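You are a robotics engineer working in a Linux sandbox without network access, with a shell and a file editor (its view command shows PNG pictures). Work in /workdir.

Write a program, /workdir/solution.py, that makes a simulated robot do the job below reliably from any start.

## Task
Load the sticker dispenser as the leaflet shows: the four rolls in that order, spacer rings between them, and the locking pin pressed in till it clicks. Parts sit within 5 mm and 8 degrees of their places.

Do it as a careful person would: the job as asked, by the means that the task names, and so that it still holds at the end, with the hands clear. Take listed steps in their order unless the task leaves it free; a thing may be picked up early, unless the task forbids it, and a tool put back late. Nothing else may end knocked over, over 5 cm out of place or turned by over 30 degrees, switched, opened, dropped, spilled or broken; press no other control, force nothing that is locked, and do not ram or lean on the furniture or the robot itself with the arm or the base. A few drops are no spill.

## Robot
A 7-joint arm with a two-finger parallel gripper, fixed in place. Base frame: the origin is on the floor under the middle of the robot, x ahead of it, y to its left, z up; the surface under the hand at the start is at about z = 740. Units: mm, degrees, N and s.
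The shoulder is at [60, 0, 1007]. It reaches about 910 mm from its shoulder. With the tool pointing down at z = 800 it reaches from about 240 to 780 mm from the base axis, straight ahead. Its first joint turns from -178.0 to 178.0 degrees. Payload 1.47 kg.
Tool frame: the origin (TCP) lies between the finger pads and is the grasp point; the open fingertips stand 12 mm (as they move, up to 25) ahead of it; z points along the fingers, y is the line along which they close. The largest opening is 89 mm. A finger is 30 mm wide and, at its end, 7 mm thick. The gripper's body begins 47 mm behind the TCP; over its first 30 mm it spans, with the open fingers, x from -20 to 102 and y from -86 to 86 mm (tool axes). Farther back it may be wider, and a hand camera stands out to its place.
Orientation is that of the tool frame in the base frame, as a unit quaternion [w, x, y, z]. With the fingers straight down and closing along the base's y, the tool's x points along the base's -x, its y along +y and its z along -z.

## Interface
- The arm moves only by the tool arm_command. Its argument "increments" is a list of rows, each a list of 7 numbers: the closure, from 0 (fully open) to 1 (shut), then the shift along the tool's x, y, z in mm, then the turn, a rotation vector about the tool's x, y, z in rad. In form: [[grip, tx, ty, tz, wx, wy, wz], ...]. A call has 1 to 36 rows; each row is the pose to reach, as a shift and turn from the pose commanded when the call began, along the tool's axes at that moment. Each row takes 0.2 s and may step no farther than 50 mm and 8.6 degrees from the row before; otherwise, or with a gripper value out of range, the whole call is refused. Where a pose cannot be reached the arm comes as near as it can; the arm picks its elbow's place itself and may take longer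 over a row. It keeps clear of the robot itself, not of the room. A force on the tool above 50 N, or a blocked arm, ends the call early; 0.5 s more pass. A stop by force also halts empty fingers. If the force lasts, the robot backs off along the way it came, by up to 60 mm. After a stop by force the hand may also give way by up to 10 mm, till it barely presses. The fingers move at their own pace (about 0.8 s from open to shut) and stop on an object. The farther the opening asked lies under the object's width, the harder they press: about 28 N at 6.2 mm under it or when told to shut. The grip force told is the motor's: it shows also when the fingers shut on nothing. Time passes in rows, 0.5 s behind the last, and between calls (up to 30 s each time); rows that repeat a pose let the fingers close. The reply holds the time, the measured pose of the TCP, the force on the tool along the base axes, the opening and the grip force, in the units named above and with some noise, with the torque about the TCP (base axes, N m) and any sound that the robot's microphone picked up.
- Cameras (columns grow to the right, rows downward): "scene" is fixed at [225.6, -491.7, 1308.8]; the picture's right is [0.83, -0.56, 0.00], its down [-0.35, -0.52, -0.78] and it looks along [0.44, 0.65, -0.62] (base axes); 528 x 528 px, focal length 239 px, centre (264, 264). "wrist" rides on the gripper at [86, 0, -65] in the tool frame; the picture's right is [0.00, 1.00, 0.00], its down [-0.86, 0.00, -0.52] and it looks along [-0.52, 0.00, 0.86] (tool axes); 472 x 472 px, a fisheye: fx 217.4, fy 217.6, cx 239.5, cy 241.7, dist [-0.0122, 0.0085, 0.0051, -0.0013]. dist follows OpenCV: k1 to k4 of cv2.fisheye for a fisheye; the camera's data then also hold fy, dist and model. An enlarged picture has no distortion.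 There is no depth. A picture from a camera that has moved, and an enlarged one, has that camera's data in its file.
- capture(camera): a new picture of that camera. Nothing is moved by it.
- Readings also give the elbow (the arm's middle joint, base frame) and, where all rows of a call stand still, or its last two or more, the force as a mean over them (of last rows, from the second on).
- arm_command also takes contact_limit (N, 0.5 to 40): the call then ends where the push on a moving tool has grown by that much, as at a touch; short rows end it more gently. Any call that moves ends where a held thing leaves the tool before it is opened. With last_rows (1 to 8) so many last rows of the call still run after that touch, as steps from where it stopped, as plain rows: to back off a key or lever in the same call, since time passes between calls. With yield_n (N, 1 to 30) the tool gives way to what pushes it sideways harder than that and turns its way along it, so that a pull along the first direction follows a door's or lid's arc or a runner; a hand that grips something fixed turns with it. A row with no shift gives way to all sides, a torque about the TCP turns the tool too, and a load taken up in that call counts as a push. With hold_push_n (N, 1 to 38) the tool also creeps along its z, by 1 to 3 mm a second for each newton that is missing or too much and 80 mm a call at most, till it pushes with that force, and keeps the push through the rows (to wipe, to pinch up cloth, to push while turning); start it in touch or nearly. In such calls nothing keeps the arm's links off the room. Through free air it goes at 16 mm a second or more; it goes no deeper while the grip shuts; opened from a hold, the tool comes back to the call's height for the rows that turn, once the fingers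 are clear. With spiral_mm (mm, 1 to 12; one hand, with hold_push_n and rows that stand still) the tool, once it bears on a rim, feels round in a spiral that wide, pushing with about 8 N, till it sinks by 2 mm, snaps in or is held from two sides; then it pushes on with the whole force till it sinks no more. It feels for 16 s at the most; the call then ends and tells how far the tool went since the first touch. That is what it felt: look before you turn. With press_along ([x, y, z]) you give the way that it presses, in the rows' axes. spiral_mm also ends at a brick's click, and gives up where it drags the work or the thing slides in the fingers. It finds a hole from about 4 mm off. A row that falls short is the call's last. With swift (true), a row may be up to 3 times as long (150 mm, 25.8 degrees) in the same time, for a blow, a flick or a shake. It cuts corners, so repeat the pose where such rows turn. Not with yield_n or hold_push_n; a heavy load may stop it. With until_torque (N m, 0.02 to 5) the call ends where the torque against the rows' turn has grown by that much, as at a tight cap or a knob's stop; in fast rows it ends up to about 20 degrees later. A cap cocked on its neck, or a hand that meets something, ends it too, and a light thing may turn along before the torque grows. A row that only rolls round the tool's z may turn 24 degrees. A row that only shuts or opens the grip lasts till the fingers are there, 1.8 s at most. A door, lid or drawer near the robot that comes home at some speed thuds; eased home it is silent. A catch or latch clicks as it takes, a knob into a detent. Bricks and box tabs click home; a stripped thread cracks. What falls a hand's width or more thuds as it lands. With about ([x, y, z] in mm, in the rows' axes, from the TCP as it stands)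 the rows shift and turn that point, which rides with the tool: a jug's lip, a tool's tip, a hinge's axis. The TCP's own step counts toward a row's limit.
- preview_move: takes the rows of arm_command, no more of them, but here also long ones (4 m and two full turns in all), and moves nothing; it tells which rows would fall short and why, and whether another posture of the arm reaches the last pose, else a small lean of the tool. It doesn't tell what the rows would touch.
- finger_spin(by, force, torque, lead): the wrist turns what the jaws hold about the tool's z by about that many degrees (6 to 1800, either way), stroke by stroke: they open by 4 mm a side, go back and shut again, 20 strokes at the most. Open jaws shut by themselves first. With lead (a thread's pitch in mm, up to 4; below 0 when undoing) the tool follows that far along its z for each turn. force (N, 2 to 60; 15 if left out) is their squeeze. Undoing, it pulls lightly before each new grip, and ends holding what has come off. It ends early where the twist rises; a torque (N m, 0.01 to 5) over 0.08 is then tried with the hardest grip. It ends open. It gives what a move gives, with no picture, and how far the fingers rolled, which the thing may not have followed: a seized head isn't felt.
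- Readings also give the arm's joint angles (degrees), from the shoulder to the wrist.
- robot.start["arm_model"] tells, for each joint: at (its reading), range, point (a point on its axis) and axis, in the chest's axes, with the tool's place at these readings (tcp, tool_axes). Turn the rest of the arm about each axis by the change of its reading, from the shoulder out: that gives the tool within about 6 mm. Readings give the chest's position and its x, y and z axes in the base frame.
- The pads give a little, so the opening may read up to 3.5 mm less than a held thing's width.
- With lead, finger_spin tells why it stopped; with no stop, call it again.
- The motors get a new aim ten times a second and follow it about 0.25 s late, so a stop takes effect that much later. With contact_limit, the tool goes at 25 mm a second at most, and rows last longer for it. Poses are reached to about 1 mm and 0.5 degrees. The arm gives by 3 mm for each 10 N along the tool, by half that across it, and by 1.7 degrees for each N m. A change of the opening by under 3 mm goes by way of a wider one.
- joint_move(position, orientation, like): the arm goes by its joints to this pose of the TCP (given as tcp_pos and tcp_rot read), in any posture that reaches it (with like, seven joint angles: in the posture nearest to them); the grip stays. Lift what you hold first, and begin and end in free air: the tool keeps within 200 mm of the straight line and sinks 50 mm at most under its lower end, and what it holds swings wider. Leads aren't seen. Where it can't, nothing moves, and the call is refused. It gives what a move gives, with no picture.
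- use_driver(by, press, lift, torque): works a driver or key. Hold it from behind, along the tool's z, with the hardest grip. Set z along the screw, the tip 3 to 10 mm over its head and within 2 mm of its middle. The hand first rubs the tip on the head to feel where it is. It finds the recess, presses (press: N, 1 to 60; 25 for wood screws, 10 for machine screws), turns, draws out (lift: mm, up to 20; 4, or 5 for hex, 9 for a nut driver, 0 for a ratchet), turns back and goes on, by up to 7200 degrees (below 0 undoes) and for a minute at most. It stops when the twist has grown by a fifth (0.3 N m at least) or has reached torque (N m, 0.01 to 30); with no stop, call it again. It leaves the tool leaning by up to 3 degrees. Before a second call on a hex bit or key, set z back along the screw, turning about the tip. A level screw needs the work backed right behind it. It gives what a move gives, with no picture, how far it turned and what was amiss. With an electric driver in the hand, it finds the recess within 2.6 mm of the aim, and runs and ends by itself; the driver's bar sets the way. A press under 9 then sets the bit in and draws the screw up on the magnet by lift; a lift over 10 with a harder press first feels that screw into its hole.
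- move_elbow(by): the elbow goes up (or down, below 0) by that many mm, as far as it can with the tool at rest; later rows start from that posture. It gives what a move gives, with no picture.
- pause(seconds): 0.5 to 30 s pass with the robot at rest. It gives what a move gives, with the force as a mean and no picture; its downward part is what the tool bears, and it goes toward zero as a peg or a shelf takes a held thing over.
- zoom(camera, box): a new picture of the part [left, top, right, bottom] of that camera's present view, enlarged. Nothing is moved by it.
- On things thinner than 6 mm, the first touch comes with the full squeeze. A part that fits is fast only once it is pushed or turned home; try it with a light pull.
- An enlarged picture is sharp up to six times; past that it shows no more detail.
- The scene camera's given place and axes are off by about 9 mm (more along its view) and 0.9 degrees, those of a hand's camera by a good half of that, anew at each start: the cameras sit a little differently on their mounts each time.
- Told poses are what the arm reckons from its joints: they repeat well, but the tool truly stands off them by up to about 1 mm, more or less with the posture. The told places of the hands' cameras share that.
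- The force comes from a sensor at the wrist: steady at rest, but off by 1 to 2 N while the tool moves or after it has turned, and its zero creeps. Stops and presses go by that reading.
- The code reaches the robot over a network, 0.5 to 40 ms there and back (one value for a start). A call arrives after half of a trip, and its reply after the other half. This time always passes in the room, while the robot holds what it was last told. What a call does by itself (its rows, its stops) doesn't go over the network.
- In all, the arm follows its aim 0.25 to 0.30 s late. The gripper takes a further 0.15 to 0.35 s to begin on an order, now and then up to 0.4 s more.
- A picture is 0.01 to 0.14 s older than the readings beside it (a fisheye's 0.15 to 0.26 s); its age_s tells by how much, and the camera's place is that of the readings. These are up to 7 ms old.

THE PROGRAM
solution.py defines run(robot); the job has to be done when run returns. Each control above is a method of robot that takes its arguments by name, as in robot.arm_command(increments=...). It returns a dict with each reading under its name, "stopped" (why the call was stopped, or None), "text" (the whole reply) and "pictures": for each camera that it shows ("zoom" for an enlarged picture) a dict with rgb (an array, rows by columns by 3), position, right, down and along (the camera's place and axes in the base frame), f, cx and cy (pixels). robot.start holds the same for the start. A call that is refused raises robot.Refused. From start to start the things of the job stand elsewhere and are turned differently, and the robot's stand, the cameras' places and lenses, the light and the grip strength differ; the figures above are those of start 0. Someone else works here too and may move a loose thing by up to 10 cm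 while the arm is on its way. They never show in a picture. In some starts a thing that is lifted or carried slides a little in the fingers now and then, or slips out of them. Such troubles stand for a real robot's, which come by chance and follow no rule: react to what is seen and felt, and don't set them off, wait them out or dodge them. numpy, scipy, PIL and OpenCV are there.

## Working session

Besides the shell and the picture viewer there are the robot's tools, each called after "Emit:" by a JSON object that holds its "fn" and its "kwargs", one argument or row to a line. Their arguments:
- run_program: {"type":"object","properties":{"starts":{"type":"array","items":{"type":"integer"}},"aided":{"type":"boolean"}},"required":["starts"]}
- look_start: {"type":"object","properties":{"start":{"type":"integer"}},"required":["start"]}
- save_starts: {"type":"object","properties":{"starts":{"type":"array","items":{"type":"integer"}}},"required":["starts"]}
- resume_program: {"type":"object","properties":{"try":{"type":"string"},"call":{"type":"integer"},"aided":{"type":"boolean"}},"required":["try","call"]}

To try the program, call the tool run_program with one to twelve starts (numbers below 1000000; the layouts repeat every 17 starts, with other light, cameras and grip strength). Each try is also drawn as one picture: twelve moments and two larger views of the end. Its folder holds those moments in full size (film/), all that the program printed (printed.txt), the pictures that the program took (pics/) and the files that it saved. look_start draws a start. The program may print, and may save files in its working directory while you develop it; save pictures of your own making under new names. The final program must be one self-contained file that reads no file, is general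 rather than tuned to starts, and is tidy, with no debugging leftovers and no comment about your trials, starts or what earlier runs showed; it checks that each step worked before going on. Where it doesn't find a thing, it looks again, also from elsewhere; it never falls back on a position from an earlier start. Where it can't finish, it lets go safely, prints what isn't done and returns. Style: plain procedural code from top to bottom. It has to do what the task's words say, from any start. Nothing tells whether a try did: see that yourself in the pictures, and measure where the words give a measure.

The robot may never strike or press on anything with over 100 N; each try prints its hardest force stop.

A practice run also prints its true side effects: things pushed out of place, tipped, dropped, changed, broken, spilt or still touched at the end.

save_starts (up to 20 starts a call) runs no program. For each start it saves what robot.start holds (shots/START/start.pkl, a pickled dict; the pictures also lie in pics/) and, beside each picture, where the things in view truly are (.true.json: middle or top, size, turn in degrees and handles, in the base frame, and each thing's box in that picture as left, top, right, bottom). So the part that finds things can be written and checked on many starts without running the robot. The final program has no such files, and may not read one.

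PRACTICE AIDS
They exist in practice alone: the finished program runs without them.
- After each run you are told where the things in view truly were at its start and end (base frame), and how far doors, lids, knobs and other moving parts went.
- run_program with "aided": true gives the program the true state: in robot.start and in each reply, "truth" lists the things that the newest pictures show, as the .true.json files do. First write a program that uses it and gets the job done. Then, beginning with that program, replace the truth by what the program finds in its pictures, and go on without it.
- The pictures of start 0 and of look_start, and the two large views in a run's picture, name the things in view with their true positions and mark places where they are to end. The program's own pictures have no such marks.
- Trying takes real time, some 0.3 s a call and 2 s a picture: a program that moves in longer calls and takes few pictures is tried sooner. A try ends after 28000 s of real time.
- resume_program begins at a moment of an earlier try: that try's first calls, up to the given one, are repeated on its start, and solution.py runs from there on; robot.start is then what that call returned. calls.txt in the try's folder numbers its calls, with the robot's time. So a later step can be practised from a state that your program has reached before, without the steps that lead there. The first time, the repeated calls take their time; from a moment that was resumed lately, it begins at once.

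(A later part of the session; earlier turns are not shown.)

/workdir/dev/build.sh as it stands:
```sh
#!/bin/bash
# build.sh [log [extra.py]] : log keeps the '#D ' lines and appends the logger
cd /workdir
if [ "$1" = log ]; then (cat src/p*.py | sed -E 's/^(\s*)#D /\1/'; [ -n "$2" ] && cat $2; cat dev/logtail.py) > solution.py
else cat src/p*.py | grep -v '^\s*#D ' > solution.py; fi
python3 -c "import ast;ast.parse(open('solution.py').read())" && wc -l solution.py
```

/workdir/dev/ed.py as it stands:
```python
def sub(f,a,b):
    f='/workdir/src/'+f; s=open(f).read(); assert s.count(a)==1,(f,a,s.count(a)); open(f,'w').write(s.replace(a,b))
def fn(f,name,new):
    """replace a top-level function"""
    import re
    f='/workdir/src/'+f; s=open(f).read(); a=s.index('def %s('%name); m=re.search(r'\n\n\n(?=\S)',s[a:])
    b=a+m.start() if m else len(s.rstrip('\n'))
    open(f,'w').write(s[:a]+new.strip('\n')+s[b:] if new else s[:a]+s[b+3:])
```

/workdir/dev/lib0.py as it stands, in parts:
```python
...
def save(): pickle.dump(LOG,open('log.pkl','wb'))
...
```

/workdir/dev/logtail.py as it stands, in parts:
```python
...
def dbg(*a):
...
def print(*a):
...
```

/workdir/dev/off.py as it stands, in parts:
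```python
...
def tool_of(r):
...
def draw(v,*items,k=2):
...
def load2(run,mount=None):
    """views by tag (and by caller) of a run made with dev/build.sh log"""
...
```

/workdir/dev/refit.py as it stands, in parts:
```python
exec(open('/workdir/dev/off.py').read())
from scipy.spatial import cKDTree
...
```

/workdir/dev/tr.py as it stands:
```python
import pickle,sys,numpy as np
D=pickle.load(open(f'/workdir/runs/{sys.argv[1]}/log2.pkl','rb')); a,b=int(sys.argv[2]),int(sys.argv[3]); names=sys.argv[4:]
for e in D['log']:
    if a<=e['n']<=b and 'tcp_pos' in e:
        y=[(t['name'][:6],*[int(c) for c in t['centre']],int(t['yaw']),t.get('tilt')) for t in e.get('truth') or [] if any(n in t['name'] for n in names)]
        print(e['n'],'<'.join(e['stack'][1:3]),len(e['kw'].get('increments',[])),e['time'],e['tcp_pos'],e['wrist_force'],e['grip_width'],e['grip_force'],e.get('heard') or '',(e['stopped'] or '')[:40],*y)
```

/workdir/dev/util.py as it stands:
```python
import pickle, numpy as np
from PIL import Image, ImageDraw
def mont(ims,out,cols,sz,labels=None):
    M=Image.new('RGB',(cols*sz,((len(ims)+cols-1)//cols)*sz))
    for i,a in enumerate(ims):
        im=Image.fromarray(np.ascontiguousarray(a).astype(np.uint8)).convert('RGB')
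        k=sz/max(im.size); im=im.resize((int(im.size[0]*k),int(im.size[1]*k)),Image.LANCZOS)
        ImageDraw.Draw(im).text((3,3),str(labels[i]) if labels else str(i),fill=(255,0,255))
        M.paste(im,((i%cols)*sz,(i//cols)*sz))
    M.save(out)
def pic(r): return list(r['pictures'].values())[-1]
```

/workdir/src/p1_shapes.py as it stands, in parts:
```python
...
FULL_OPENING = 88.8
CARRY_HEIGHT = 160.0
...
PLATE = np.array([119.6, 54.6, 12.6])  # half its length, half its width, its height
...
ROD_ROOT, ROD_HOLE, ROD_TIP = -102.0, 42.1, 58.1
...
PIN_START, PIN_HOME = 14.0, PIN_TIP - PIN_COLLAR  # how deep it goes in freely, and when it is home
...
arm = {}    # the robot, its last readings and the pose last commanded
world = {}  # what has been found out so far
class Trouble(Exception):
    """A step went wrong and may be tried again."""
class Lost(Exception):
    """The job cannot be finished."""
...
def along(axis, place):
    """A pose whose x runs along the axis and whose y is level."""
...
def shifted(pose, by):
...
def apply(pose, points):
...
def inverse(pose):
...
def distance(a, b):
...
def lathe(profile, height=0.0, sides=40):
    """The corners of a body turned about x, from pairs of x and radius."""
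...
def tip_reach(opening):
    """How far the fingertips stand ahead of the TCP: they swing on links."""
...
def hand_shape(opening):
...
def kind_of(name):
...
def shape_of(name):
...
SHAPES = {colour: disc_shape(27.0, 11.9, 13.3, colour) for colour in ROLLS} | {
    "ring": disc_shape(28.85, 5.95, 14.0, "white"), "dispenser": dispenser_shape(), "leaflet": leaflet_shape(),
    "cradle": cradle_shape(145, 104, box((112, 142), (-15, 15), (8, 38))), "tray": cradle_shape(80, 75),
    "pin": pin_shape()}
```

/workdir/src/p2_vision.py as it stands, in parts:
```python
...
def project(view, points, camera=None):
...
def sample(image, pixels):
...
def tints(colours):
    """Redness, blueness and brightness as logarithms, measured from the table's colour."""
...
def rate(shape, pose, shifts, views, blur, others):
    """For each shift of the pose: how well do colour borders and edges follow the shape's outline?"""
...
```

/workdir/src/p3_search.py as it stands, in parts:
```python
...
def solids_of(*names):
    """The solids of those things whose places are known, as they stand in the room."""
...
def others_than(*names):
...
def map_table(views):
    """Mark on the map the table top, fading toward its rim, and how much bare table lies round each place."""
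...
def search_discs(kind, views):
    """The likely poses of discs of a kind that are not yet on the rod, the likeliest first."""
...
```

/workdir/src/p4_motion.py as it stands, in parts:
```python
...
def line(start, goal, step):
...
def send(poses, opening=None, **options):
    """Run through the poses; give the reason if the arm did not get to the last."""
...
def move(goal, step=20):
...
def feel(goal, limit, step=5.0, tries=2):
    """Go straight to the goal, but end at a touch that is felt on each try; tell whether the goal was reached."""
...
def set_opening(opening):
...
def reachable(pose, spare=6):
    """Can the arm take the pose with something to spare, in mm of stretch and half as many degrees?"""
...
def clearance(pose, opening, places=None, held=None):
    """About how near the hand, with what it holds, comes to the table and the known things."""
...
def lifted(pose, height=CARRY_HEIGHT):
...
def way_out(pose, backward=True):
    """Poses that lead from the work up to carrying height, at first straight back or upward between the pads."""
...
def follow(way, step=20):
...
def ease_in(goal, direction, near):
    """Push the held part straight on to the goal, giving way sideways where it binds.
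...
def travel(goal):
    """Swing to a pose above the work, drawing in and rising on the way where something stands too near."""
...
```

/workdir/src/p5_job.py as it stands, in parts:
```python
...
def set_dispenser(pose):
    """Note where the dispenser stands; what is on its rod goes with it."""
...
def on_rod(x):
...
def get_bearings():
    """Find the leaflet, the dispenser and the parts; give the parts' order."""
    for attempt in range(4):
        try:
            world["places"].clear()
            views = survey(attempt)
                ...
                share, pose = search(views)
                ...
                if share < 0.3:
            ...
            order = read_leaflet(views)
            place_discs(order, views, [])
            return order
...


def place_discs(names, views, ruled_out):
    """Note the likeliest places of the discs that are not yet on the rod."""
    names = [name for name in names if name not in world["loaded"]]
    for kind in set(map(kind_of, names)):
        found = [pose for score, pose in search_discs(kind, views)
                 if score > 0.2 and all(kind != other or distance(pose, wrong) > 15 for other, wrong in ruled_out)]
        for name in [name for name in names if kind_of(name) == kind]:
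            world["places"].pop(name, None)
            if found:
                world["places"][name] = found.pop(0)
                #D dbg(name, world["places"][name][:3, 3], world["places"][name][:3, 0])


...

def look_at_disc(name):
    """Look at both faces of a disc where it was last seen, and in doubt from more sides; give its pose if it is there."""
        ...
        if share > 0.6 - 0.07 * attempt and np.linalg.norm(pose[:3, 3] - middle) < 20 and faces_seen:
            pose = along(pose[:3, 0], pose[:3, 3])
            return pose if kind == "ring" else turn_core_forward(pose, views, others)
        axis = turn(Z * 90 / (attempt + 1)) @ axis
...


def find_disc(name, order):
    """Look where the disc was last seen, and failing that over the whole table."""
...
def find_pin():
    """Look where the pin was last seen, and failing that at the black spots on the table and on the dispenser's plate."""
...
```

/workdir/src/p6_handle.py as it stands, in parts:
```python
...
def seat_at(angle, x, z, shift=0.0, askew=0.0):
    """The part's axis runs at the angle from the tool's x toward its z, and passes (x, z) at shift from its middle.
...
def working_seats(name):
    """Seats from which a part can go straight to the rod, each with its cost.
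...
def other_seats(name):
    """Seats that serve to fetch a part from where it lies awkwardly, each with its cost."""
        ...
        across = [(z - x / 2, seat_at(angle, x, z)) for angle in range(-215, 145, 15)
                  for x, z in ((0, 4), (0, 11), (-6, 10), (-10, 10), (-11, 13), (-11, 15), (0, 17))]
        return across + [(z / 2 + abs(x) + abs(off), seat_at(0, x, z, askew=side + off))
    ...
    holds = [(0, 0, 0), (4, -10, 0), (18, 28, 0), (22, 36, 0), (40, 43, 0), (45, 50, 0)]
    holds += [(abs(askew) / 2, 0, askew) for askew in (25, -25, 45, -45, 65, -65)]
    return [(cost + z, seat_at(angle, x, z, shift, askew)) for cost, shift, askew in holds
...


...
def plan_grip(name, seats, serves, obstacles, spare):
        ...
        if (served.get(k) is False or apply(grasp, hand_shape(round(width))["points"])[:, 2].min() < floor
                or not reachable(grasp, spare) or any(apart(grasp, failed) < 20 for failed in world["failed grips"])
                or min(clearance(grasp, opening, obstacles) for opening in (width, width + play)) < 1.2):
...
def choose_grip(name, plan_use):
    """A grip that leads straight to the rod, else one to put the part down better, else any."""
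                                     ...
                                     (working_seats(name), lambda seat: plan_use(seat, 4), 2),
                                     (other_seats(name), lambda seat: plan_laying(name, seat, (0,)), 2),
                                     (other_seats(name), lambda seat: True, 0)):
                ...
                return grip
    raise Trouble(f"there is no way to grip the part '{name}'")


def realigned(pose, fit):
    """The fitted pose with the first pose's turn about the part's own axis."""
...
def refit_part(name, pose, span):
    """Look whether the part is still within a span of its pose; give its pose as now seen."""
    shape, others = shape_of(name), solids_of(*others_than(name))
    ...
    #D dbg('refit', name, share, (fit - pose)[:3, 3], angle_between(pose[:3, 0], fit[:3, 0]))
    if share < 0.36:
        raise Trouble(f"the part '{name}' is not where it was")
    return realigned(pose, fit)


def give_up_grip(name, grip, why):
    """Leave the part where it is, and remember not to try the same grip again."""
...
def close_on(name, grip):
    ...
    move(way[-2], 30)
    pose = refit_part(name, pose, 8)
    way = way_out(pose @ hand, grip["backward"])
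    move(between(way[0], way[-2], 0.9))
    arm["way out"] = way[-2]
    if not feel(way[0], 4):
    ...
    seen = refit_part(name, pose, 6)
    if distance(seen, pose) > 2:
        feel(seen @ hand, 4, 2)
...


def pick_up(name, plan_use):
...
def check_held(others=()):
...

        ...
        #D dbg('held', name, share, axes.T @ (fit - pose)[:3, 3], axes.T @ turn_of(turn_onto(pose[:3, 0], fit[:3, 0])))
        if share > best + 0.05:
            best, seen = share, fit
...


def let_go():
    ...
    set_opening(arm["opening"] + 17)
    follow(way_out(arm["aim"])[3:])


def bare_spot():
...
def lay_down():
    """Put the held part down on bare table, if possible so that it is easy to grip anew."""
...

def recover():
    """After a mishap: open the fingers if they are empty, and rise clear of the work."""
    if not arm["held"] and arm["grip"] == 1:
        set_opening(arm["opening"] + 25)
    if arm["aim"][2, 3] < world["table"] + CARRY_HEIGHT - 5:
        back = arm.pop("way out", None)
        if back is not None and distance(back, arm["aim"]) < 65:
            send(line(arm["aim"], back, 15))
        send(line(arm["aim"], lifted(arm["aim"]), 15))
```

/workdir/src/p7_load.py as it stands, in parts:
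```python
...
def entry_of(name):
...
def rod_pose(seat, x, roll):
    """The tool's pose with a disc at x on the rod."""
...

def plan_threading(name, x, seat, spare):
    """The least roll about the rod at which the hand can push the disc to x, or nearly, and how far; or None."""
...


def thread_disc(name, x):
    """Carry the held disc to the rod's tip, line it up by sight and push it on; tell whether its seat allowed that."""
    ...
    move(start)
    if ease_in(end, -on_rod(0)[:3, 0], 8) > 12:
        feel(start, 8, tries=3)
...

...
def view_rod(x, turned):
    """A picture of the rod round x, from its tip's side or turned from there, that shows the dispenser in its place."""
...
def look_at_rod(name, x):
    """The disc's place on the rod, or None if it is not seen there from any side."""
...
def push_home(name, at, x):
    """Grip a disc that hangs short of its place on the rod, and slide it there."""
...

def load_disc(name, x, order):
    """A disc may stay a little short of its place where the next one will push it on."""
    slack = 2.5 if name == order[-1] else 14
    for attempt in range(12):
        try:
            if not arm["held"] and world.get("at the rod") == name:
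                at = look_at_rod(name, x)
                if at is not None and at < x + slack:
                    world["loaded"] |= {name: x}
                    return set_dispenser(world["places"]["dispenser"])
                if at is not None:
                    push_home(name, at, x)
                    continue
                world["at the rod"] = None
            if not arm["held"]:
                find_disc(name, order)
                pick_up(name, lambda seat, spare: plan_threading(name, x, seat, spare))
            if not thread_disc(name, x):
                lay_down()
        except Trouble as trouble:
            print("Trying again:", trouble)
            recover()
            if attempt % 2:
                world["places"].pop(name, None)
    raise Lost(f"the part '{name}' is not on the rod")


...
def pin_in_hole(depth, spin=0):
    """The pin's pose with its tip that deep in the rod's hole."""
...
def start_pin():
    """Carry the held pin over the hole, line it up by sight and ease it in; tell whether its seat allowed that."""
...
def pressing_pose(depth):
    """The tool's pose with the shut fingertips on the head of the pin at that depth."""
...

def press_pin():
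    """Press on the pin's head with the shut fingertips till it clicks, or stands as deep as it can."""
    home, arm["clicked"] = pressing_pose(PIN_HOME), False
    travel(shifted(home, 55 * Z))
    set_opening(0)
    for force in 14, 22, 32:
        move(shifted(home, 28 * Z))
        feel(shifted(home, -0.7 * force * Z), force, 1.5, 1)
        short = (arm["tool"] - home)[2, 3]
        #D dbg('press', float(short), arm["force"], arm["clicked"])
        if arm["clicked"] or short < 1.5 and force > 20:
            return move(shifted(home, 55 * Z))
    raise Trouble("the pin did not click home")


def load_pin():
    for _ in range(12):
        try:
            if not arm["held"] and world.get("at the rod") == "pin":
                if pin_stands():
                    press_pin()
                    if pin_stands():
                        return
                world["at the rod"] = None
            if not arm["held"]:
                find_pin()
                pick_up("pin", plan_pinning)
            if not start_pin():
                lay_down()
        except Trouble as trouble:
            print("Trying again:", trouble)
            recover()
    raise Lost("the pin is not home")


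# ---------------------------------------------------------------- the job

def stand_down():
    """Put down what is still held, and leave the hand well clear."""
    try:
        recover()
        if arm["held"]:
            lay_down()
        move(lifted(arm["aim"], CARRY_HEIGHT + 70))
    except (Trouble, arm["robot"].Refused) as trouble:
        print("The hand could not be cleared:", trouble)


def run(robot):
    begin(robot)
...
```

```bash
cd /workdir && cat > /tmp/b.py <<'EOF'
import re,time
exec(open('/workdir/dev/off.py').read())
for f in sorted(glob.glob('/workdir/src/p*.py')): exec(compile(re.sub(r'(?m)^(\s*)#D ',r'\1',open(f).read()),f,'exec'))
def setup(run,n,V=None):
    V=V or load2(run); e=[e for e in world['log'] if e['n']==n][0]; world['mount']=e['mount']; world['places']=dict(e['places']); world['loaded']={}; world['failed grips']=[]
    arm['aim']=tool_of([x for x in world['log'] if x['n']<=n and 'tcp_pos' in x][-1]); arm['held']=e['held']; return V
def survey_map(V): map_table([v for v in V['all'] if v['e']['stack'][1]=='survey'][:5])
EOF
cat > /tmp/c.py <<'EOF'
exec(open('/tmp/b.py').read())
ims=[]
for run,ns in ('018_start57',(542,552)),('018_start58',(602,610)),('018_start61',(935,943)),('017_start45',None),('017_start49',None),('017_start52',None):
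    V=load2(run)
    vs=[v for v in V['all'] if v['e']['stack'][1]=='pin_stands']
    for v in vs:
        setup(run,v['n'],V)
        ims.append(v['rgb'])
        for d in 14,27:
            pose=pin_in_hole(d); others=solids_of(*others_than('pin'))
            pts=apply(pose,lathe([(-5,4),(0,4),(5,4)],sides=6)); c=sample(v['image'],project(v,pts)[None])[0]
            print(run,v['n'],d,'rate %.2f'%rate(SHAPES['pin'],pose,np.zeros((1,3)),[v],2,others)[0],'tints',np.median(np.array(tints(c)),1).round(2))
from PIL import Image
W=260; im=Image.new('RGB',(W*6,W*2))
for i,a in enumerate(ims[:12]): im.paste(Image.fromarray(a).resize((W,W)),(i%6*W,i//6*W))
im.save('/tmp/m.png')
EOF
python3 /tmp/c.py
```

```text
018_start57 542 14 rate 0.22 tints [-0.2   0.23 -0.05]
018_start57 542 27 rate 0.17 tints [-0.64 -0.02 -0.29]
018_start57 552 14 rate 0.12 tints [-0.18  0.18 -0.24]
018_start57 552 27 rate 0.12 tints [-0.59  0.   -0.38]
018_start58 602 14 rate 0.63 tints [-0.09  0.29 -1.04]
018_start58 602 27 rate 0.30 tints [-0.05  0.18 -1.22]
018_start58 610 14 rate 0.39 tints [-0.13  0.34 -0.89]
018_start58 610 27 rate 0.45 tints [-0.1   0.28 -1.09]
018_start61 935 14 rate 0.40 tints [-0.09  0.25 -1.16]
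018_start61 935 27 rate 0.16 tints [-0.04  0.18 -1.21]
018_start61 943 14 rate 0.35 tints [-0.11  0.34 -0.46]
018_start61 943 27 rate 0.44 tints [-0.11  0.33 -0.84]
017_start45 286 14 rate 0.73 tints [-0.08  0.22 -1.31]
017_start45 286 27 rate 0.44 tints [-0.04  0.16 -1.34]
017_start45 296 14 rate 0.26 tints [-0.06  0.22 -1.33]
017_start45 296 27 rate 0.47 tints [-0.06  0.21 -1.29]
017_start49 280 14 rate 0.73 tints [-0.06  0.28 -1.16]
017_start49 280 27 rate 0.46 tints [-0.04  0.18 -1.23]
017_start49 289 14 rate 0.40 tints [-0.07  0.22 -1.26]
017_start49 289 27 rate 0.60 tints [-0.09  0.3  -1.1 ]
017_start52 288 14 rate 0.65 tints [-0.05  0.19 -1.3 ]
017_start52 288 27 rate 0.36 tints [-0.04  0.17 -1.28]
017_start52 296 14 rate 0.54 tints [-0.12  0.32 -0.85]
017_start52 296 27 rate 0.69 tints [-0.1   0.27 -1.  ]
```

View /tmp/m.png

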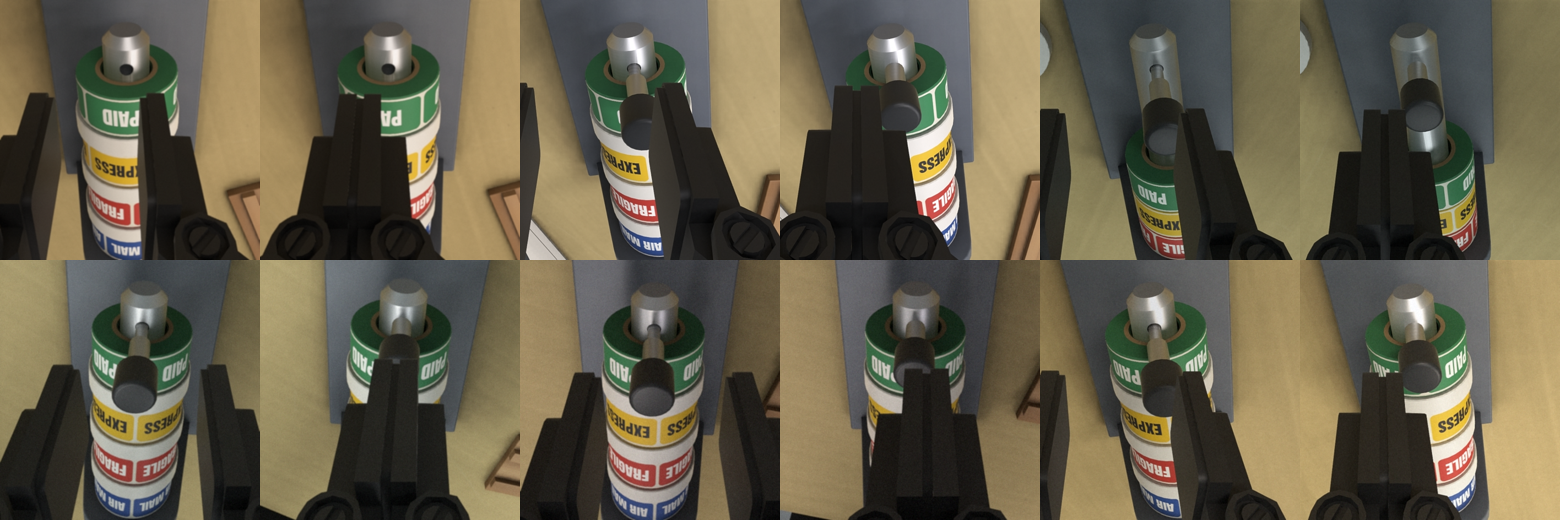

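```bash
cd /workdir && grep "look ring" runs/018_start61/mylog.txt | head -8 | cut -c1-120; grep "look ring 2" runs/018_start58/mylog.txt runs/018_start59/mylog.txt | cut -c1-150; cat > /tmp/c.py <<'EOF'
exec(open('/tmp/b.py').read())
V=setup('018_start61',167); survey_map(V)
for k,p in world['places'].items(): print(k,p[:3,3],p[:3,0])
for ang,x,z in (-215,-11,15),(-215,-10,10),(-215,0,17),(-230,0,17),(-245,0,17),(-230,-6,17),(-230,-11,17),(-230,-11,21),(-245,-11,21),(-215,-11,19):
    seat=seat_at(ang,x,z); h=apply(inverse(seat),hand_shape(58)['points'])[:,0]
    print(ang,x,z,seat[:3,0],'hand below table by',(np.array([h.max(),-h.min()])-5.95).round(1), 'tip',tip_reach(57.7))
EOF
python3 /tmp/c.py
```

```text
[113] look ring 1 0.9646523 0.70 [ 670.19 -271.14  776.75] [0.21 0.98 0.  ]
[140] look ring 1 0.94940215 0.81 [ 682.7  -217.1   776.55] [ 0.21  0.98 -0.  ]
[167] look ring 1 0.91460764 0.91 [ 561.1  -387.4   745.54] [-0. -0.  1.]
[171] look ring 1 0.9086021 0.92 [ 561.47 -387.36  745.3 ] [ 0.01 -0.01  1.  ]
[185] look ring 1 0.83852565 0.94 [ 561.63 -387.17  745.57] [ 0.   -0.01  1.  ]
[189] look ring 1 0.9086021 0.94 [ 561.3  -387.3   745.38] [-0.  0.  1.]
[203] look ring 1 0.8283002 0.93 [ 561.4  -387.2   745.52] [-0. -0.  1.]
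[208] look ring 1 0.8926524 0.92 [ 561.71 -387.33  746.29] [ 0. -0.  1.]
runs/018_start58/mylog.txt:[248] look ring 2 0.91549516 0.79 [605.72 406.09 776.69] [0.47 0.88 0.  ]
runs/018_start58/mylog.txt:[292] look ring 2 0.84874344 0.84 [617.    47.17 758.68] [-0.   -0.01  1.  ]
runs/018_start58/mylog.txt:[307] look ring 2 0.8748441 0.79 [617.21  47.29 759.1 ] [-0.01  0.    1.  ]
runs/018_start58/mylog.txt:[311] look ring 2 0.8183784 0.84 [617.25  47.48 759.36] [-0.01 -0.    1.  ]
runs/018_start59/mylog.txt:[214] look ring 2 0.9013781 0.77 [600.29 431.06 777.51] [0.44 0.9  0.  ]
runs/018_start59/mylog.txt:[245] look ring 2 0.9013308 0.79 [623.45 481.1  777.09] [ 0.43  0.9  -0.  ]
runs/018_start59/mylog.txt:[274] look ring 2 0.84562266 0.88 [713.78 322.05 746.98] [-0.01 -0.    1.  ]
leaflet [ 472.06 -591.62  740.42] [-0.79 -0.62  0.  ]
dispenser [ 407.2  -354.74  740.08] [-0.31 -0.95  0.  ]
green [ 270.33 -573.38  773.77] [ 0.85  0.53 -0.03]
ring 1 [ 561.86 -386.99  744.87] [ 0.   -0.01  1.  ]
ring 2 [ 658.81 -324.32  775.29] [ 0.21  0.98 -0.  ]
ring 3 [ 658.25 -492.11  776.14] [0.62 0.77 0.13]
red [ 320.9  -542.09  775.2 ] [ 0.75  0.66 -0.  ]
yellow [ 167.61 -640.89  771.99] [ 0.84  0.53 -0.05]
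cradle [ 228.03 -598.69  740.58] [-0.84 -0.55  0.  ]
tray [ 670.7  -270.2   739.53] [0.22 0.98 0.  ]
-215 -11 15 [-0.82  0.    0.57] hand below table by [ -0.8 210.8] tip 21.254243726739347
-215 -10 10 [-0.82  0.    0.57] hand below table by [  2.8 207.1] tip 21.254243726739347
-215 0 17 [-0.82  0.    0.57] hand below table by [  7.  202.9] tip 21.254243726739347
-230 0 17 [-0.64  0.    0.77] hand below table by [  5.  254.9] tip 21.254243726739347
-245 0 17 [-0.42  0.    0.91] hand below table by [  2.9 289.2] tip 21.254243726739347
-230 -6 17 [-0.64  0.    0.77] hand below table by [  1.1 258.8] tip 21.254243726739347
-230 -11 17 [-0.64  0.    0.77] hand below table by [ -2.1 262. ] tip 21.254243726739347
-230 -11 21 [-0.64  0.    0.77] hand below table by [ -5.2 265.1] tip 21.254243726739347
-245 -11 21 [-0.42  0.    0.91] hand below table by [ -5.4 297.5] tip 21.254243726739347
-215 -11 19 [-0.82  0.    0.57] hand below table by [ -3.1 213.1] tip 21.254243726739347
```

```bash
cd /workdir && cp -r src dev/src_ctx4 && cat > /tmp/e.py <<'EOF'
exec(open('/workdir/dev/ed.py').read())
# --- threading
fn('p7_load.py','plan_threading','''
def safely_on(name):
    """The farthest place out on the rod at which a disc hangs safely."""
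    return ROD_TIP - shape_of(name)["half"] - 7


def plan_threading(name, x, seat, spare):
    """The least roll about the rod at which the hand can push the disc to x, or nearly, and how far; or None.

    With nothing to spare, any safe place on the rod will do.
    """
    opening = 2 * shape_of(name)["radius"] + 17
    leaflet = {"leaflet": world["places"]["leaflet"]}
    work = {key: world["places"][key] for key in ("dispenser", *world["loaded"])}
    for roll in 0, 8, -8, 16, -16, 24, -24, 32, -32:
        start, stop = rod_pose(seat, entry_of(name), roll), None
        if start[2, 2] > -0.7 or not reachable(lifted(start, CARRY_HEIGHT + 20), spare):
            continue
        for at in [*np.arange(entry_of(name), x + 12, -10), *np.arange(x + 12, x - 1, -1.5)]:
            way = way_out(rod_pose(seat, at, roll))
            if (clearance(way[0], opening, work) < 1.5 or not all(
                    reachable(pose, spare) and clearance(pose, opening, leaflet) > 8 + spare / 2 for pose in way[::2])):
                break
            stop = at
        if stop is not None and stop <= (x + 12 if spare else safely_on(name) - 5):
            return roll, stop
    return None
''')
sub('p7_load.py','''    if ease_in(end, -on_rod(0)[:3, 0], 8) > 12:''','''    if stop - 1 + ease_in(end, -on_rod(0)[:3, 0], 8) > safely_on(name):''')
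fn('p7_load.py','load_disc','''
def load_disc(name, x, order):
    """A disc may stay a little short of its place where the next one will push it on."""
    slack = 2.5 if name == order[-1] else 14
    for mishaps in range(14):
        try:
            regroup(name, mishaps)
            for _ in range(4):
                if not arm["held"] and world.get("at the rod") == name:
                    at = look_at_rod(name, x)
                    if at is not None and at < x + slack:
                        world["loaded"][name] = x
                        return set_dispenser(world["places"]["dispenser"])
                    if at is not None:
                        push_home(name, at, x)
                        continue
                    world["at the rod"] = None
                if not arm["held"]:
                    find_disc(name, order)
                    pick_up(name, lambda seat, spare: plan_threading(name, x, seat, spare))
                if not thread_disc(name, x):
                    lay_down()
        except Trouble as trouble:
            print("Trying again:", trouble)
    raise Lost(f"the part '{name}' is not on the rod")
''')
fn('p7_load.py','pin_stands','')
fn('p7_load.py','press_pin','''
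def press_pin():
    """Press on the pin's head with the shut fingertips till it clicks; tell whether it was there to be pressed home."""
    view_rod(ROD_HOLE, 0)
    home, arm["clicked"] = pressing_pose(PIN_HOME), False
    travel(shifted(home, 55 * Z))
    set_opening(0)
    for force in 14, 22, 32:
        move(shifted(home, 28 * Z))
        feel(shifted(home, -min(0.7 * force, 16) * Z), force, 1.5, 1)
        short = (arm["tool"] - home)[2, 3]
        #D dbg('press', float(short), arm["force"], arm["clicked"])
        if arm["clicked"] or short < -3 or short < 1.5 and force > 20:
            move(shifted(home, 55 * Z))
            return arm["clicked"] or short >= -3
    raise Trouble("the pin did not click home")
''')
fn('p7_load.py','load_pin','''
def load_pin():
    for mishaps in range(14):
        try:
            regroup("pin", mishaps)
            for _ in range(4):
                if not arm["held"] and world.get("at the rod") == "pin":
                    if press_pin():
                        return
                    world["at the rod"] = None
                    raise Trouble("the pin is not in its hole")
                if not arm["held"]:
                    find_pin()
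                    pick_up("pin", plan_pinning)
                if not start_pin():
                    lay_down()
        except Trouble as trouble:
            print("Trying again:", trouble)
    raise Lost("the pin is not home")
''')
fn('p7_load.py','stand_down','''
def stand_down():
    """Put down what is still held, and leave the hand well clear."""
    for _ in range(3):
        try:
            recover()
            if arm["held"]:
                lay_down()
            return move(lifted(arm["aim"], CARRY_HEIGHT + 70))
        except (Trouble, arm["robot"].Refused) as trouble:
            print("While clearing the hand:", trouble)
''')
fn('p6_handle.py','recover','''
def recover():
    """Rise clear of the work, and open the fingers if they are empty."""
    if not arm["held"] and arm["grip"] == 1:
        set_opening(arm["opening"] + 25)
    if arm["aim"][2, 3] < world["table"] + CARRY_HEIGHT - 5:
        back = arm.pop("way out", None)
        if back is not None and distance(back, arm["aim"]) < 65:
            send(line(arm["aim"], back, 15))
        send(line(arm["aim"], lifted(arm["aim"]), 15))
    if not arm["held"] and arm["grip"] > 0:
        set_opening(FULL_OPENING)


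def regroup(name, mishaps):
    """Get ready for another try; after every second mishap, start afresh with the part."""
    recover()
    if mishaps and mishaps % 2 == 0:
        if arm["held"]:
            lay_down()
        else:
            world["places"].pop(name, None)
''')
sub('p6_handle.py','''    follow(way_out(arm["aim"])[3:])
''','''    follow(way_out(arm["aim"])[3:])
    set_opening(FULL_OPENING)
''')
sub('p6_handle.py','(-11, 13), (-11, 15), (0, 17))','(-11, 13), (-11, 17), (0, 17))')
sub('p6_handle.py','(25, -25, 45, -45, 65, -65)','(25, -25, 45, -45)')
sub('p6_handle.py','''                                     (other_seats(name), lambda seat: plan_laying''','''                                     (working_seats(name) + other_seats(name), lambda seat: plan_use(seat, 0), 2),
                                     (other_seats(name), lambda seat: plan_laying''')
sub('p6_handle.py','''        if share > best + 0.05:''','''        if share > best + (0.12 if name == "pin" and seen is not None else 0.05):''')
# --- rings nearest to the dispenser go first; flat discs rest on their ground
fn('p5_job.py','place_discs','''
def place_discs(names, views, ruled_out):
    """Note the likeliest places of the discs that are not yet on the rod; of the rings, the nearest to it goes first."""
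    for kind in {kind_of(name) for name in names if name not in world["loaded"]}:
        wanted = [name for name in names if kind_of(name) == kind and name not in world["loaded"]]
        found = [pose for score, pose in search_discs(kind, views)
                 if score > 0.2 and all(kind != other or distance(pose, wrong) > 15 for other, wrong in ruled_out)]
        found = sorted(found[:len(wanted)], key=lambda pose: distance(pose, on_rod(ROD_TIP)))
        world["places"] = others_than(*wanted) | dict(zip(wanted, found))
        #D for name, pose in zip(wanted, found): dbg(name, pose[:3, 3], pose[:3, 0])
''')
sub('p5_job.py','''            pose = along(pose[:3, 0], pose[:3, 3])
''','''            pose = settled(kind, pose)
''')
sub('p5_job.py','''def look_at_disc(name):''','''def settled(kind, pose):
    """A disc that lies nearly flat on the table or the plate lies quite flat on it."""
    for ground in world["table"], world["table"] + PLATE[2]:
        sunk = ground + SHAPES[kind]["half"] - pose[2, 3]
        if abs(pose[2, 0]) > 0.995 and abs(sunk) < 2.5:
            return along(np.sign(pose[2, 0]) * Z, pose[:3, 3] + sunk * Z)
    return along(pose[:3, 0], pose[:3, 3])


def look_at_disc(name):''')
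EOF
python3 /tmp/e.py && cat > /tmp/c.py <<'EOF'
exec(open('/tmp/b.py').read())
V=setup('018_start61',167); survey_map(V)
world['places']['ring 1']=settled('ring',world['places']['ring 1']); del world['places']['ring 3']
t=time.time(); g=choose_grip('ring 1',lambda seat,spare: plan_threading('ring 1',-71,seat,spare)); print(time.time()-t, plan_threading('ring 1',-71,g['seat'],0))
V=setup('018_start59',274); survey_map(V); world['loaded']={'blue':-89.5,'ring 1':-71,'red':-52.5}
world['places']['ring 2']=settled('ring',world['places']['ring 2'])
t=time.time(); g=choose_grip('ring 2',lambda seat,spare: plan_threading('ring 2',-34,seat,spare)); print(time.time()-t, plan_threading('ring 2',-34,g['seat'],0))
V=setup('018_start59',157); survey_map(V); world['loaded']={'blue':-89.5,'ring 1':-71}
t=time.time(); g=choose_grip('red',lambda seat,spare: plan_threading('red',-52.5,seat,spare)); print(time.time()-t, plan_threading('red',-52.5,g['seat'],0))
V=load2('018_start61')
from PIL import Image
vs=[v for v in V['all'] if 717<=v['n']<=742]; print([(v['n'],v['e']['stack'][1]) for v in vs])
W=300; im=Image.new('RGB',(W*4,W*2))
for i,v in enumerate(vs[:8]):
    world['mount']=v['e']['mount']; im.paste(Image.fromarray(draw(v,('green',v['e']['places']['green']))).resize((W,W)),(i%4*W,i//4*W))
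im.save('/tmp/m.png')
EOF
python3 /tmp/c.py; awk '/^\[7(2|3|4)[0-9]\] (refit|look)/' runs/018_start61/mylog.txt | cut -c1-140; python3 dev/tr.py 018_start61 722 741 green | cut -c1-200
```

```text
grip ring 1 131 [ 0.82  0.   -0.57] [-11.   0.  17.] 57.7 17 False 2 55.0 [ 0.  0. 55.]
1.2797889709472656 (0, np.float64(-33.95))
grip ring 2 5 [-0.82  0.    0.57] [-11.   0.  17.] 57.7 17 True 2 55.0 [ 0.  0. 55.]
5.09033727645874 None
grip red 11 [0.98 0.   0.21] [-4.5   0.    9.04] 54.0 17 True 14 13.91 [ 0.  0. 55.]
0.7226524353027344 (0, np.float64(-52.5))
[(717, 'survey'), (719, 'look_at_disc'), (721, 'look_at_disc'), (725, 'refit_part'), (728, 'refit_part'), (732, 'look_at_disc'), (734, 'look_at_disc'), (738, 'refit_part'), (741, 'refit_part')]
[721] look green 0.7694858 0.78 [ 380.63 -432.29  778.31] [ 0.31  0.95 -0.03]
[725] refit green 0.8882531 [ 0.39 -0.22  0.58] 0.56
[728] refit green 0.34 [-0.9  -1.76  0.51] 1.70
[734] look green 0.76926774 0.80 [ 380.54 -432.24  778.48] [ 0.31  0.95 -0.03]
[738] refit green 0.9377421 [ 0.13 -0.06  0.3 ] 0.21
[741] refit green 0.34 [-0.1  -1.55  0.03] 0.86
722 rest<travel 27 1799.5 [379.2, -434.5, 899.5] [1.3, 0.2, 0.6] 24.8 0.0   ('green ', 380, -432, 780, -18, 90)
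723 set_opening<close_on 1 1800.8 [379.2, -434.6, 899.6] [1.3, 0.2, 0.6] 71.2 0.0   ('green ', 380, -432, 780, -18, 90)
724 rest<move 4 1802.2 [379.6, -434.8, 844.1] [1.3, 0.2, 0.5] 71.2 0.1   ('green ', 380, -432, 780, -18, 90)
726 rest<move 3 1803.5 [379.2, -435.8, 838.7] [1.4, 0.3, 0.6] 71.2 0.1   ('green ', 380, -432, 780, -18, 90)
727 <genexpr><feel 11 1806.3 [379.3, -436.9, 784.6] [0.1, -0.2, 0.1] 71.2 0.0   ('green ', 380, -432, 780, -18, 90)
729 recover<load_disc 4 1807.7 [380.2, -435.9, 844.8] [0.2, -0.1, -0.1] 71.2 0.1   ('green ', 380, -432, 780, -18, 90)
730 recover<load_disc 4 1809.1 [379.7, -436.0, 899.9] [-0.2, 0.3, 0.2] 71.2 0.0   ('green ', 380, -432, 780, -18, 90)
731 rest<travel 27 1815.2 [387.3, -451.4, 927.1] [-1.0, -0.4, -0.1] 71.2 0.1   ('green ', 380, -432, 780, -18, 90)
733 rest<travel 20 1820.0 [327.8, -358.8, 927.6] [0.5, 0.1, 0.2] 71.2 0.1   ('green ', 380, -432, 780, -18, 90)
735 rest<travel 9 1823.0 [380.3, -434.8, 899.6] [0.1, 0.0, -0.1] 71.2 0.1   ('green ', 380, -432, 780, -18, 90)
736 set_opening<close_on 1 1823.8 [380.1, -434.8, 899.7] [-0.1, 0.0, -0.1] 71.2 0.0   ('green ', 380, -432, 780, -18, 90)
737 rest<move 4 1825.2 [380.1, -434.3, 845.1] [0.0, -0.1, 0.1] 71.2 0.1   ('green ', 380, -432, 780, -18, 90)
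739 rest<move 3 1826.4 [379.3, -435.7, 839.0] [-0.1, -0.1, 0.2] 71.2 0.0   ('green ', 380, -432, 780, -18, 90)
740 <genexpr><feel 11 1829.2 [379.1, -436.4, 785.2] [0.1, -0.3, 0.2] 71.2 0.1   ('green ', 380, -432, 780, -18, 90)Traceback (most recent call last):
  File "/tmp/c.py", line 15, in <module>
    world['mount']=v['e']['mount']; im.paste(Image.fromarray(draw(v,('green',v['e']['places']['green']))).resize((W,W)),(i%4*W,i//4*W))
                                                                             ~~~~~~~~~~~~~~~~^^^^^^^^^
KeyError: 'green'
```

```bash
cd /workdir && cat > /tmp/e.py <<'EOF'
exec(open('/workdir/dev/ed.py').read())
sub('p6_handle.py','''    """Look whether the part is still within a span of its pose; give its pose as now seen."""''','''    """The part's pose as now seen within a span of the given one, or None."""''')
sub('p6_handle.py','''    if share < 0.36:
        raise Trouble(f"the part '{name}' is not where it was")
    return realigned(pose, fit)''','''    return realigned(pose, fit) if share > 0.36 else None''')
sub('p6_handle.py','''    pose = refit_part(name, pose, 8)
''','''    pose = refit_part(name, pose, 8)
    if pose is None:
        give_up_grip(name, grip, "the last look does not show")
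''')
sub('p6_handle.py','''    if distance(seen, pose) > 2:''','''    if seen is not None and distance(seen, pose) > 2:''')
sub('p6_handle.py','''    raise Trouble(f"there is no way to grip''','''    world["failed grips"].clear()
    raise Trouble(f"there is no way to grip''')
EOF
python3 /tmp/e.py && dev/build.sh log && cp /tmp/b.py dev/b.py
```

```text
1700 solution.py
```

Emit:
{"fn": "run_program", "kwargs": {
  "starts": [43,46,48,42,56,61,62,63],
  "aided": true
}}

```text
start 43: the program ran to its end; ended at 805 s after 342 calls; force stops 0; side effects: none; picture: runs/019_start43/film.png
truly, at the start (base frame, mm): sticker dispenser middle [464.0, -415.0, 794.0], turned -20.0 degrees; blue sticker roll middle [174.0, -681.0, 775.0], turned 128.0 degrees; spacer ring middle [680.0, -266.0, 777.0], turned -46.0 degrees; red sticker roll middle [268.0, -607.0, 775.0], turned 128.0 degrees; spacer ring middle [640.0, -304.0, 777.0], turned -46.0 degrees; yellow sticker roll middle [127.0, -719.0, 775.0], turned 128.0 degrees; spacer ring middle [600.0, -342.0, 777.0], turned -46.0 degrees; green sticker roll middle [221.0, -644.0, 775.0], turned 128.0 degrees; locking pin middle [71.0, -778.0, 771.0], turned -109.0 degrees; roll cradle middle [182.0, -675.0, 759.0], turned -142.0 degrees
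truly, at the end (base frame, mm): 
Trying again: the part 'ring 2' has slipped out of the fingers
Not done: the part 'ring 3' is not to be found. Still to be put on: ring 3, green, pin.

start 46: the program ran to its end; ended at 786 s after 393 calls; force stops 0; side effects: none; picture: runs/019_start46/film.png
truly, at the start (base frame, mm): sticker dispenser middle [580.0, -381.0, 794.0], turned -8.0 degrees; blue sticker roll middle [340.0, -625.0, 775.0], turned 116.0 degrees; spacer ring middle [705.0, -71.0, 777.0], turned -9.0 degrees; red sticker roll middle [448.0, -573.0, 775.0], turned 116.0 degrees; spacer ring middle [697.0, -126.0, 777.0], turned -9.0 degrees; yellow sticker roll middle [286.0, -651.0, 775.0], turned 116.0 degrees; spacer ring middle [688.0, -180.0, 777.0], turned -9.0 degrees; green sticker roll middle [394.0, -599.0, 775.0], turned 116.0 degrees; locking pin middle [224.0, -705.0, 771.0], turned 14.0 degrees
truly, at the end (base frame, mm): sticker dispenser middle [579.0, -381.0, 794.0], turned -8.0 degrees; blue sticker roll middle [491.0, -368.0, 814.0], turned -98.0 degrees; spacer ring middle [546.0, -376.0, 814.0], turned -98.0 degrees; red sticker roll middle [528.0, -373.0, 814.0], turned -98.0 degrees; spacer ring middle [582.0, -381.0, 814.0], turned -98.0 degrees; yellow sticker roll middle [564.0, -378.0, 814.0], turned -98.0 degrees; spacer ring middle [509.0, -371.0, 814.0], turned -98.0 degrees; green sticker roll middle [601.0, -384.0, 814.0], turned -99.0 degrees; locking pin middle [621.0, -387.0, 831.0], turned 107.0 degrees; leaflet middle [727.0, -623.0, 873.0], turned -127.0 degrees; spacer cradle middle [696.0, -126.0, 747.0], turned -99.0 degrees; roll cradle middle [349.0, -621.0, 759.0],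 turned -154.0 degrees
Trying again: the part 'ring 2' has slipped out of the fingers
Trying again: a move ended early (the arm fell short)
Trying again: the part 'ring 2' has slipped out of the fingers
Done: blue, ring 1, red, ring 2, yellow, ring 3, green and the pin are in place.

start 48: the program ran to its end; ended at 587 s after 299 calls; force stops 0; side effects: none; picture: runs/019_start48/film.png
truly, at the start (base frame, mm): sticker dispenser middle [441.0, -497.0, 794.0], turned -79.0 degrees; blue sticker roll middle [152.0, -672.0, 775.0], turned 144.0 degrees; spacer ring middle [688.0, -321.0, 777.0], turned -62.0 degrees; red sticker roll middle [223.0, -576.0, 775.0], turned 144.0 degrees; spacer ring middle [640.0, -347.0, 777.0], turned -62.0 degrees; yellow sticker roll middle [117.0, -721.0, 775.0], turned 144.0 degrees; spacer ring middle [591.0, -373.0, 777.0], turned -62.0 degrees; green sticker roll middle [188.0, -624.0, 775.0], turned 144.0 degrees; locking pin middle [105.0, -768.0, 782.0], turned -108.0 degrees; roll cradle middle [158.0, -664.0, 759.0], turned -126.0 degrees
truly, at the end (base frame, mm): sticker dispenser middle [441.0, -497.0, 794.0], turned -79.0 degrees; blue sticker roll middle [424.0, -409.0, 814.0], turned 11.0 degrees; spacer ring middle [441.0, -500.0, 814.0], turned 11.0 degrees; red sticker roll middle [431.0, -446.0, 814.0], turned 11.0 degrees; spacer ring middle [434.0, -464.0, 814.0], turned 11.0 degrees; yellow sticker roll middle [438.0, -482.0, 814.0], turned 11.0 degrees; spacer ring middle [427.0, -427.0, 814.0], turned 11.0 degrees; green sticker roll middle [445.0, -518.0, 814.0], turned 11.0 degrees; locking pin middle [448.0, -538.0, 831.0], turned -123.0 degrees; leaflet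 middle [600.0, -725.0, 873.0], turned -126.0 degrees; spacer cradle middle [640.0, -347.0, 747.0], turned -152.0 degrees; roll cradle middle [158.0, -664.0, 759.0], turned -127.0 degrees
Trying again: the part 'yellow' is not lined up with the rod
Done: blue, ring 1, red, ring 2, yellow, ring 3, green and the pin are in place.

start 42: the program ran to its end; ended at 553 s after 309 calls; force stops 0; side effects: none; picture: runs/019_start42/film.png
truly, at the start (base frame, mm): sticker dispenser middle [678.0, 204.0, 794.0], turned 27.0 degrees; blue sticker roll middle [747.0, -103.0, 775.0], turned 169.0 degrees; spacer ring middle [624.0, 480.0, 777.0], turned -26.0 degrees; red sticker roll middle [770.0, 15.0, 775.0], turned 169.0 degrees; spacer ring middle [600.0, 430.0, 777.0], turned -26.0 degrees; yellow sticker roll middle [736.0, -162.0, 775.0], turned 169.0 degrees; spacer ring middle [576.0, 381.0, 777.0], turned -26.0 degrees; green sticker roll middle [759.0, -44.0, 775.0], turned 169.0 degrees; locking pin middle [724.0, -218.0, 782.0], turned -101.0 degrees; spacer cradle middle [600.0, 430.0, 747.0], turned -116.0 degrees
truly, at the end (base frame, mm): sticker dispenser middle [678.0, 204.0, 794.0], turned 27.0 degrees; blue sticker roll middle [598.0, 163.0, 814.0], turned 117.0 degrees; spacer ring middle [681.0, 205.0, 814.0], turned -67.0 degrees; red sticker roll middle [631.0, 180.0, 814.0], turned 117.0 degrees; spacer ring middle [648.0, 188.0, 814.0], turned -63.0 degrees; yellow sticker roll middle [665.0, 197.0, 814.0], turned 118.0 degrees; spacer ring middle [614.0, 172.0, 814.0], turned -63.0 degrees; green sticker roll middle [699.0, 214.0, 814.0], turned 118.0 degrees; locking pin middle [715.0, 222.0, 831.0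], turned -26.0 degrees; leaflet middle [970.0, 126.0, 873.0], turned -101.0 degrees; spacer cradle middle [599.0, 431.0, 747.0], turned -116.0 degrees; roll cradle middle [749.0, -93.0, 759.0], turned -101.0 degrees
Done: blue, ring 1, red, ring 2, yellow, ring 3, green and the pin are in place.

start 56: the program ran to its end; ended at 560 s after 287 calls; force stops 0; side effects: none; picture: runs/019_start56/film.png
truly, at the start (base frame, mm): sticker dispenser middle [632.0, -341.0, 794.0], turned -140.0 degrees; blue sticker roll middle [337.0, -567.0, 775.0], turned 154.0 degrees; spacer ring middle [693.0, -102.0, 777.0], turned -46.0 degrees; red sticker roll middle [389.0, -459.0, 775.0], turned 154.0 degrees; spacer ring middle [654.0, -140.0, 777.0], turned -46.0 degrees; yellow sticker roll middle [311.0, -621.0, 775.0], turned 154.0 degrees; spacer ring middle [615.0, -179.0, 777.0], turned -46.0 degrees; green sticker roll middle [363.0, -513.0, 775.0], turned 154.0 degrees; locking pin middle [286.0, -673.0, 782.0], turned -116.0 degrees; roll cradle middle [341.0, -558.0, 759.0], turned -116.0 degrees
truly, at the end (base frame, mm): sticker dispenser middle [632.0, -341.0, 794.0], turned -140.0 degrees; blue sticker roll middle [700.0, -283.0, 814.0], turned 130.0 degrees; spacer ring middle [629.0, -343.0, 814.0], turned -50.0 degrees; red sticker roll middle [672.0, -307.0, 814.0], turned 130.0 degrees; spacer ring middle [658.0, -319.0, 814.0], turned 130.0 degrees; yellow sticker roll middle [643.0, -331.0, 814.0], turned -50.0 degrees; spacer ring middle [686.0, -295.0, 814.0], turned 130.0 degrees; green sticker roll middle [615.0, -355.0, 814.0], turned -50.0 degrees; locking pin middle [600.0, -369.0, 831.0], turned -172.0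 degrees; leaflet middle [749.0, -587.0, 873.0], turned -133.0 degrees; spacer cradle middle [654.0, -140.0, 747.0], turned -135.0 degrees; roll cradle middle [341.0, -558.0, 759.0], turned -116.0 degrees
Done: blue, ring 1, red, ring 2, yellow, ring 3, green and the pin are in place.

start 61: the program ran to its end; ended at 648 s after 307 calls; force stops 0; side effects: none; picture: runs/019_start61/film.png
truly, at the start (base frame, mm): sticker dispenser middle [407.0, -355.0, 794.0], turned -108.0 degrees; blue sticker roll middle [219.0, -606.0, 775.0], turned 123.0 degrees; spacer ring middle [682.0, -218.0, 777.0], turned -13.0 degrees; red sticker roll middle [319.0, -541.0, 775.0], turned 123.0 degrees; spacer ring middle [670.0, -271.0, 777.0], turned -13.0 degrees; yellow sticker roll middle [168.0, -639.0, 775.0], turned 123.0 degrees; spacer ring middle [657.0, -325.0, 777.0], turned -13.0 degrees; green sticker roll middle [269.0, -573.0, 775.0], turned 123.0 degrees; locking pin middle [149.0, -672.0, 758.0], turned -167.0 degrees; spacer cradle middle [670.0, -271.0, 747.0], turned -103.0 degrees
truly, at the end (base frame, mm): sticker dispenser middle [407.0, -355.0, 794.0], turned -108.0 degrees; blue sticker roll middle [434.0, -270.0, 814.0], turned -18.0 degrees; spacer ring middle [406.0, -358.0, 814.0], turned 162.0 degrees; red sticker roll middle [423.0, -305.0, 814.0], turned -18.0 degrees; spacer ring middle [417.0, -323.0, 814.0], turned -18.0 degrees; yellow sticker roll middle [411.0, -340.0, 814.0], turned -18.0 degrees; spacer ring middle [429.0, -287.0, 814.0], turned -18.0 degrees; green sticker roll middle [400.0, -375.0, 814.0], turned -18.0 degrees; locking pin middle [394.0, -395.0, 831.0], turned -156.0 degrees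; leaflet middle [529.0, -666.0, 873.0], turned -142.0 degrees; roll cradle middle [227.0, -601.0, 759.0], turned -147.0 degrees; spacer cradle middle [671.0, -272.0, 747.0], turned -103.0 degrees
Done: blue, ring 1, red, ring 2, yellow, ring 3, green and the pin are in place.

start 62: the program ran to its end; ended at 606 s after 309 calls; force stops 0; side effects: none; picture: runs/019_start62/film.png
truly, at the start (base frame, mm): sticker dispenser middle [532.0, 9.0, 794.0], turned 34.0 degrees; blue sticker roll middle [510.0, -318.0, 775.0], turned -159.0 degrees; spacer ring middle [409.0, 283.0, 777.0], turned 36.0 degrees; red sticker roll middle [466.0, -207.0, 775.0], turned -159.0 degrees; spacer ring middle [442.0, 239.0, 777.0], turned 36.0 degrees; yellow sticker roll middle [532.0, -374.0, 775.0], turned -159.0 degrees; spacer ring middle [474.0, 195.0, 777.0], turned 36.0 degrees; green sticker roll middle [488.0, -263.0, 775.0], turned -159.0 degrees; locking pin middle [579.0, -428.0, 754.0], turned 35.0 degrees
truly, at the end (base frame, mm): sticker dispenser middle [532.0, 9.0, 794.0], turned 34.0 degrees; blue sticker roll middle [458.0, -41.0, 814.0], turned 124.0 degrees; spacer ring middle [535.0, 11.0, 814.0], turned -56.0 degrees; red sticker roll middle [489.0, -20.0, 814.0], turned -56.0 degrees; spacer ring middle [504.0, -10.0, 814.0], turned -56.0 degrees; yellow sticker roll middle [520.0, 1.0, 814.0], turned -56.0 degrees; spacer ring middle [474.0, -30.0, 814.0], turned -56.0 degrees; green sticker roll middle [550.0, 22.0, 814.0], turned 124.0 degrees; locking pin middle [567.0, 33.0, 831.0], turned -24.0 degrees; leaflet middle [829.0, -73.0, 873.0], turned -83.0 degrees; spacer cradle middle [442.0, 239.0, 747.0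], turned -54.0 degrees; roll cradle middle [506.0, -309.0, 759.0], turned -69.0 degrees
Done: blue, ring 1, red, ring 2, yellow, ring 3, green and the pin are in place.

start 63: the program ran to its end; ended at 577 s after 303 calls; force stops 0; side effects: none; picture: runs/019_start63/film.png
truly, at the start (base frame, mm): sticker dispenser middle [580.0, -381.0, 794.0], turned -8.0 degrees; blue sticker roll middle [340.0, -625.0, 775.0], turned 116.0 degrees; spacer ring middle [705.0, -71.0, 777.0], turned -9.0 degrees; red sticker roll middle [448.0, -573.0, 775.0], turned 116.0 degrees; spacer ring middle [697.0, -126.0, 777.0], turned -9.0 degrees; yellow sticker roll middle [286.0, -651.0, 775.0], turned 116.0 degrees; spacer ring middle [688.0, -180.0, 777.0], turned -9.0 degrees; green sticker roll middle [394.0, -599.0, 775.0], turned 116.0 degrees; locking pin middle [224.0, -705.0, 771.0], turned 14.0 degrees; spacer cradle middle [697.0, -126.0, 747.0], turned -99.0 degrees
truly, at the end (base frame, mm): sticker dispenser middle [580.0, -381.0, 794.0], turned -8.0 degrees; blue sticker roll middle [492.0, -369.0, 814.0], turned -98.0 degrees; spacer ring middle [583.0, -382.0, 814.0], turned -98.0 degrees; red sticker roll middle [528.0, -374.0, 814.0], turned -98.0 degrees; spacer ring middle [547.0, -376.0, 814.0], turned -98.0 degrees; yellow sticker roll middle [565.0, -379.0, 814.0], turned -98.0 degrees; spacer ring middle [510.0, -371.0, 814.0], turned -98.0 degrees; green sticker roll middle [602.0, -384.0, 814.0], turned -97.0 degrees; locking pin middle [622.0, -387.0, 831.0], turned 113.0 degrees; leaflet middle [727.0, -623.0, 873.0], turned -127.0 degrees; spacer cradle middle [696.0, -126.0, 747.0], turned -98.0 degrees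; roll cradle middle [349.0, -620.0, 759.0], turned -154.0 degrees
Done: blue, ring 1, red, ring 2, yellow, ring 3, green and the pin are in place.
```

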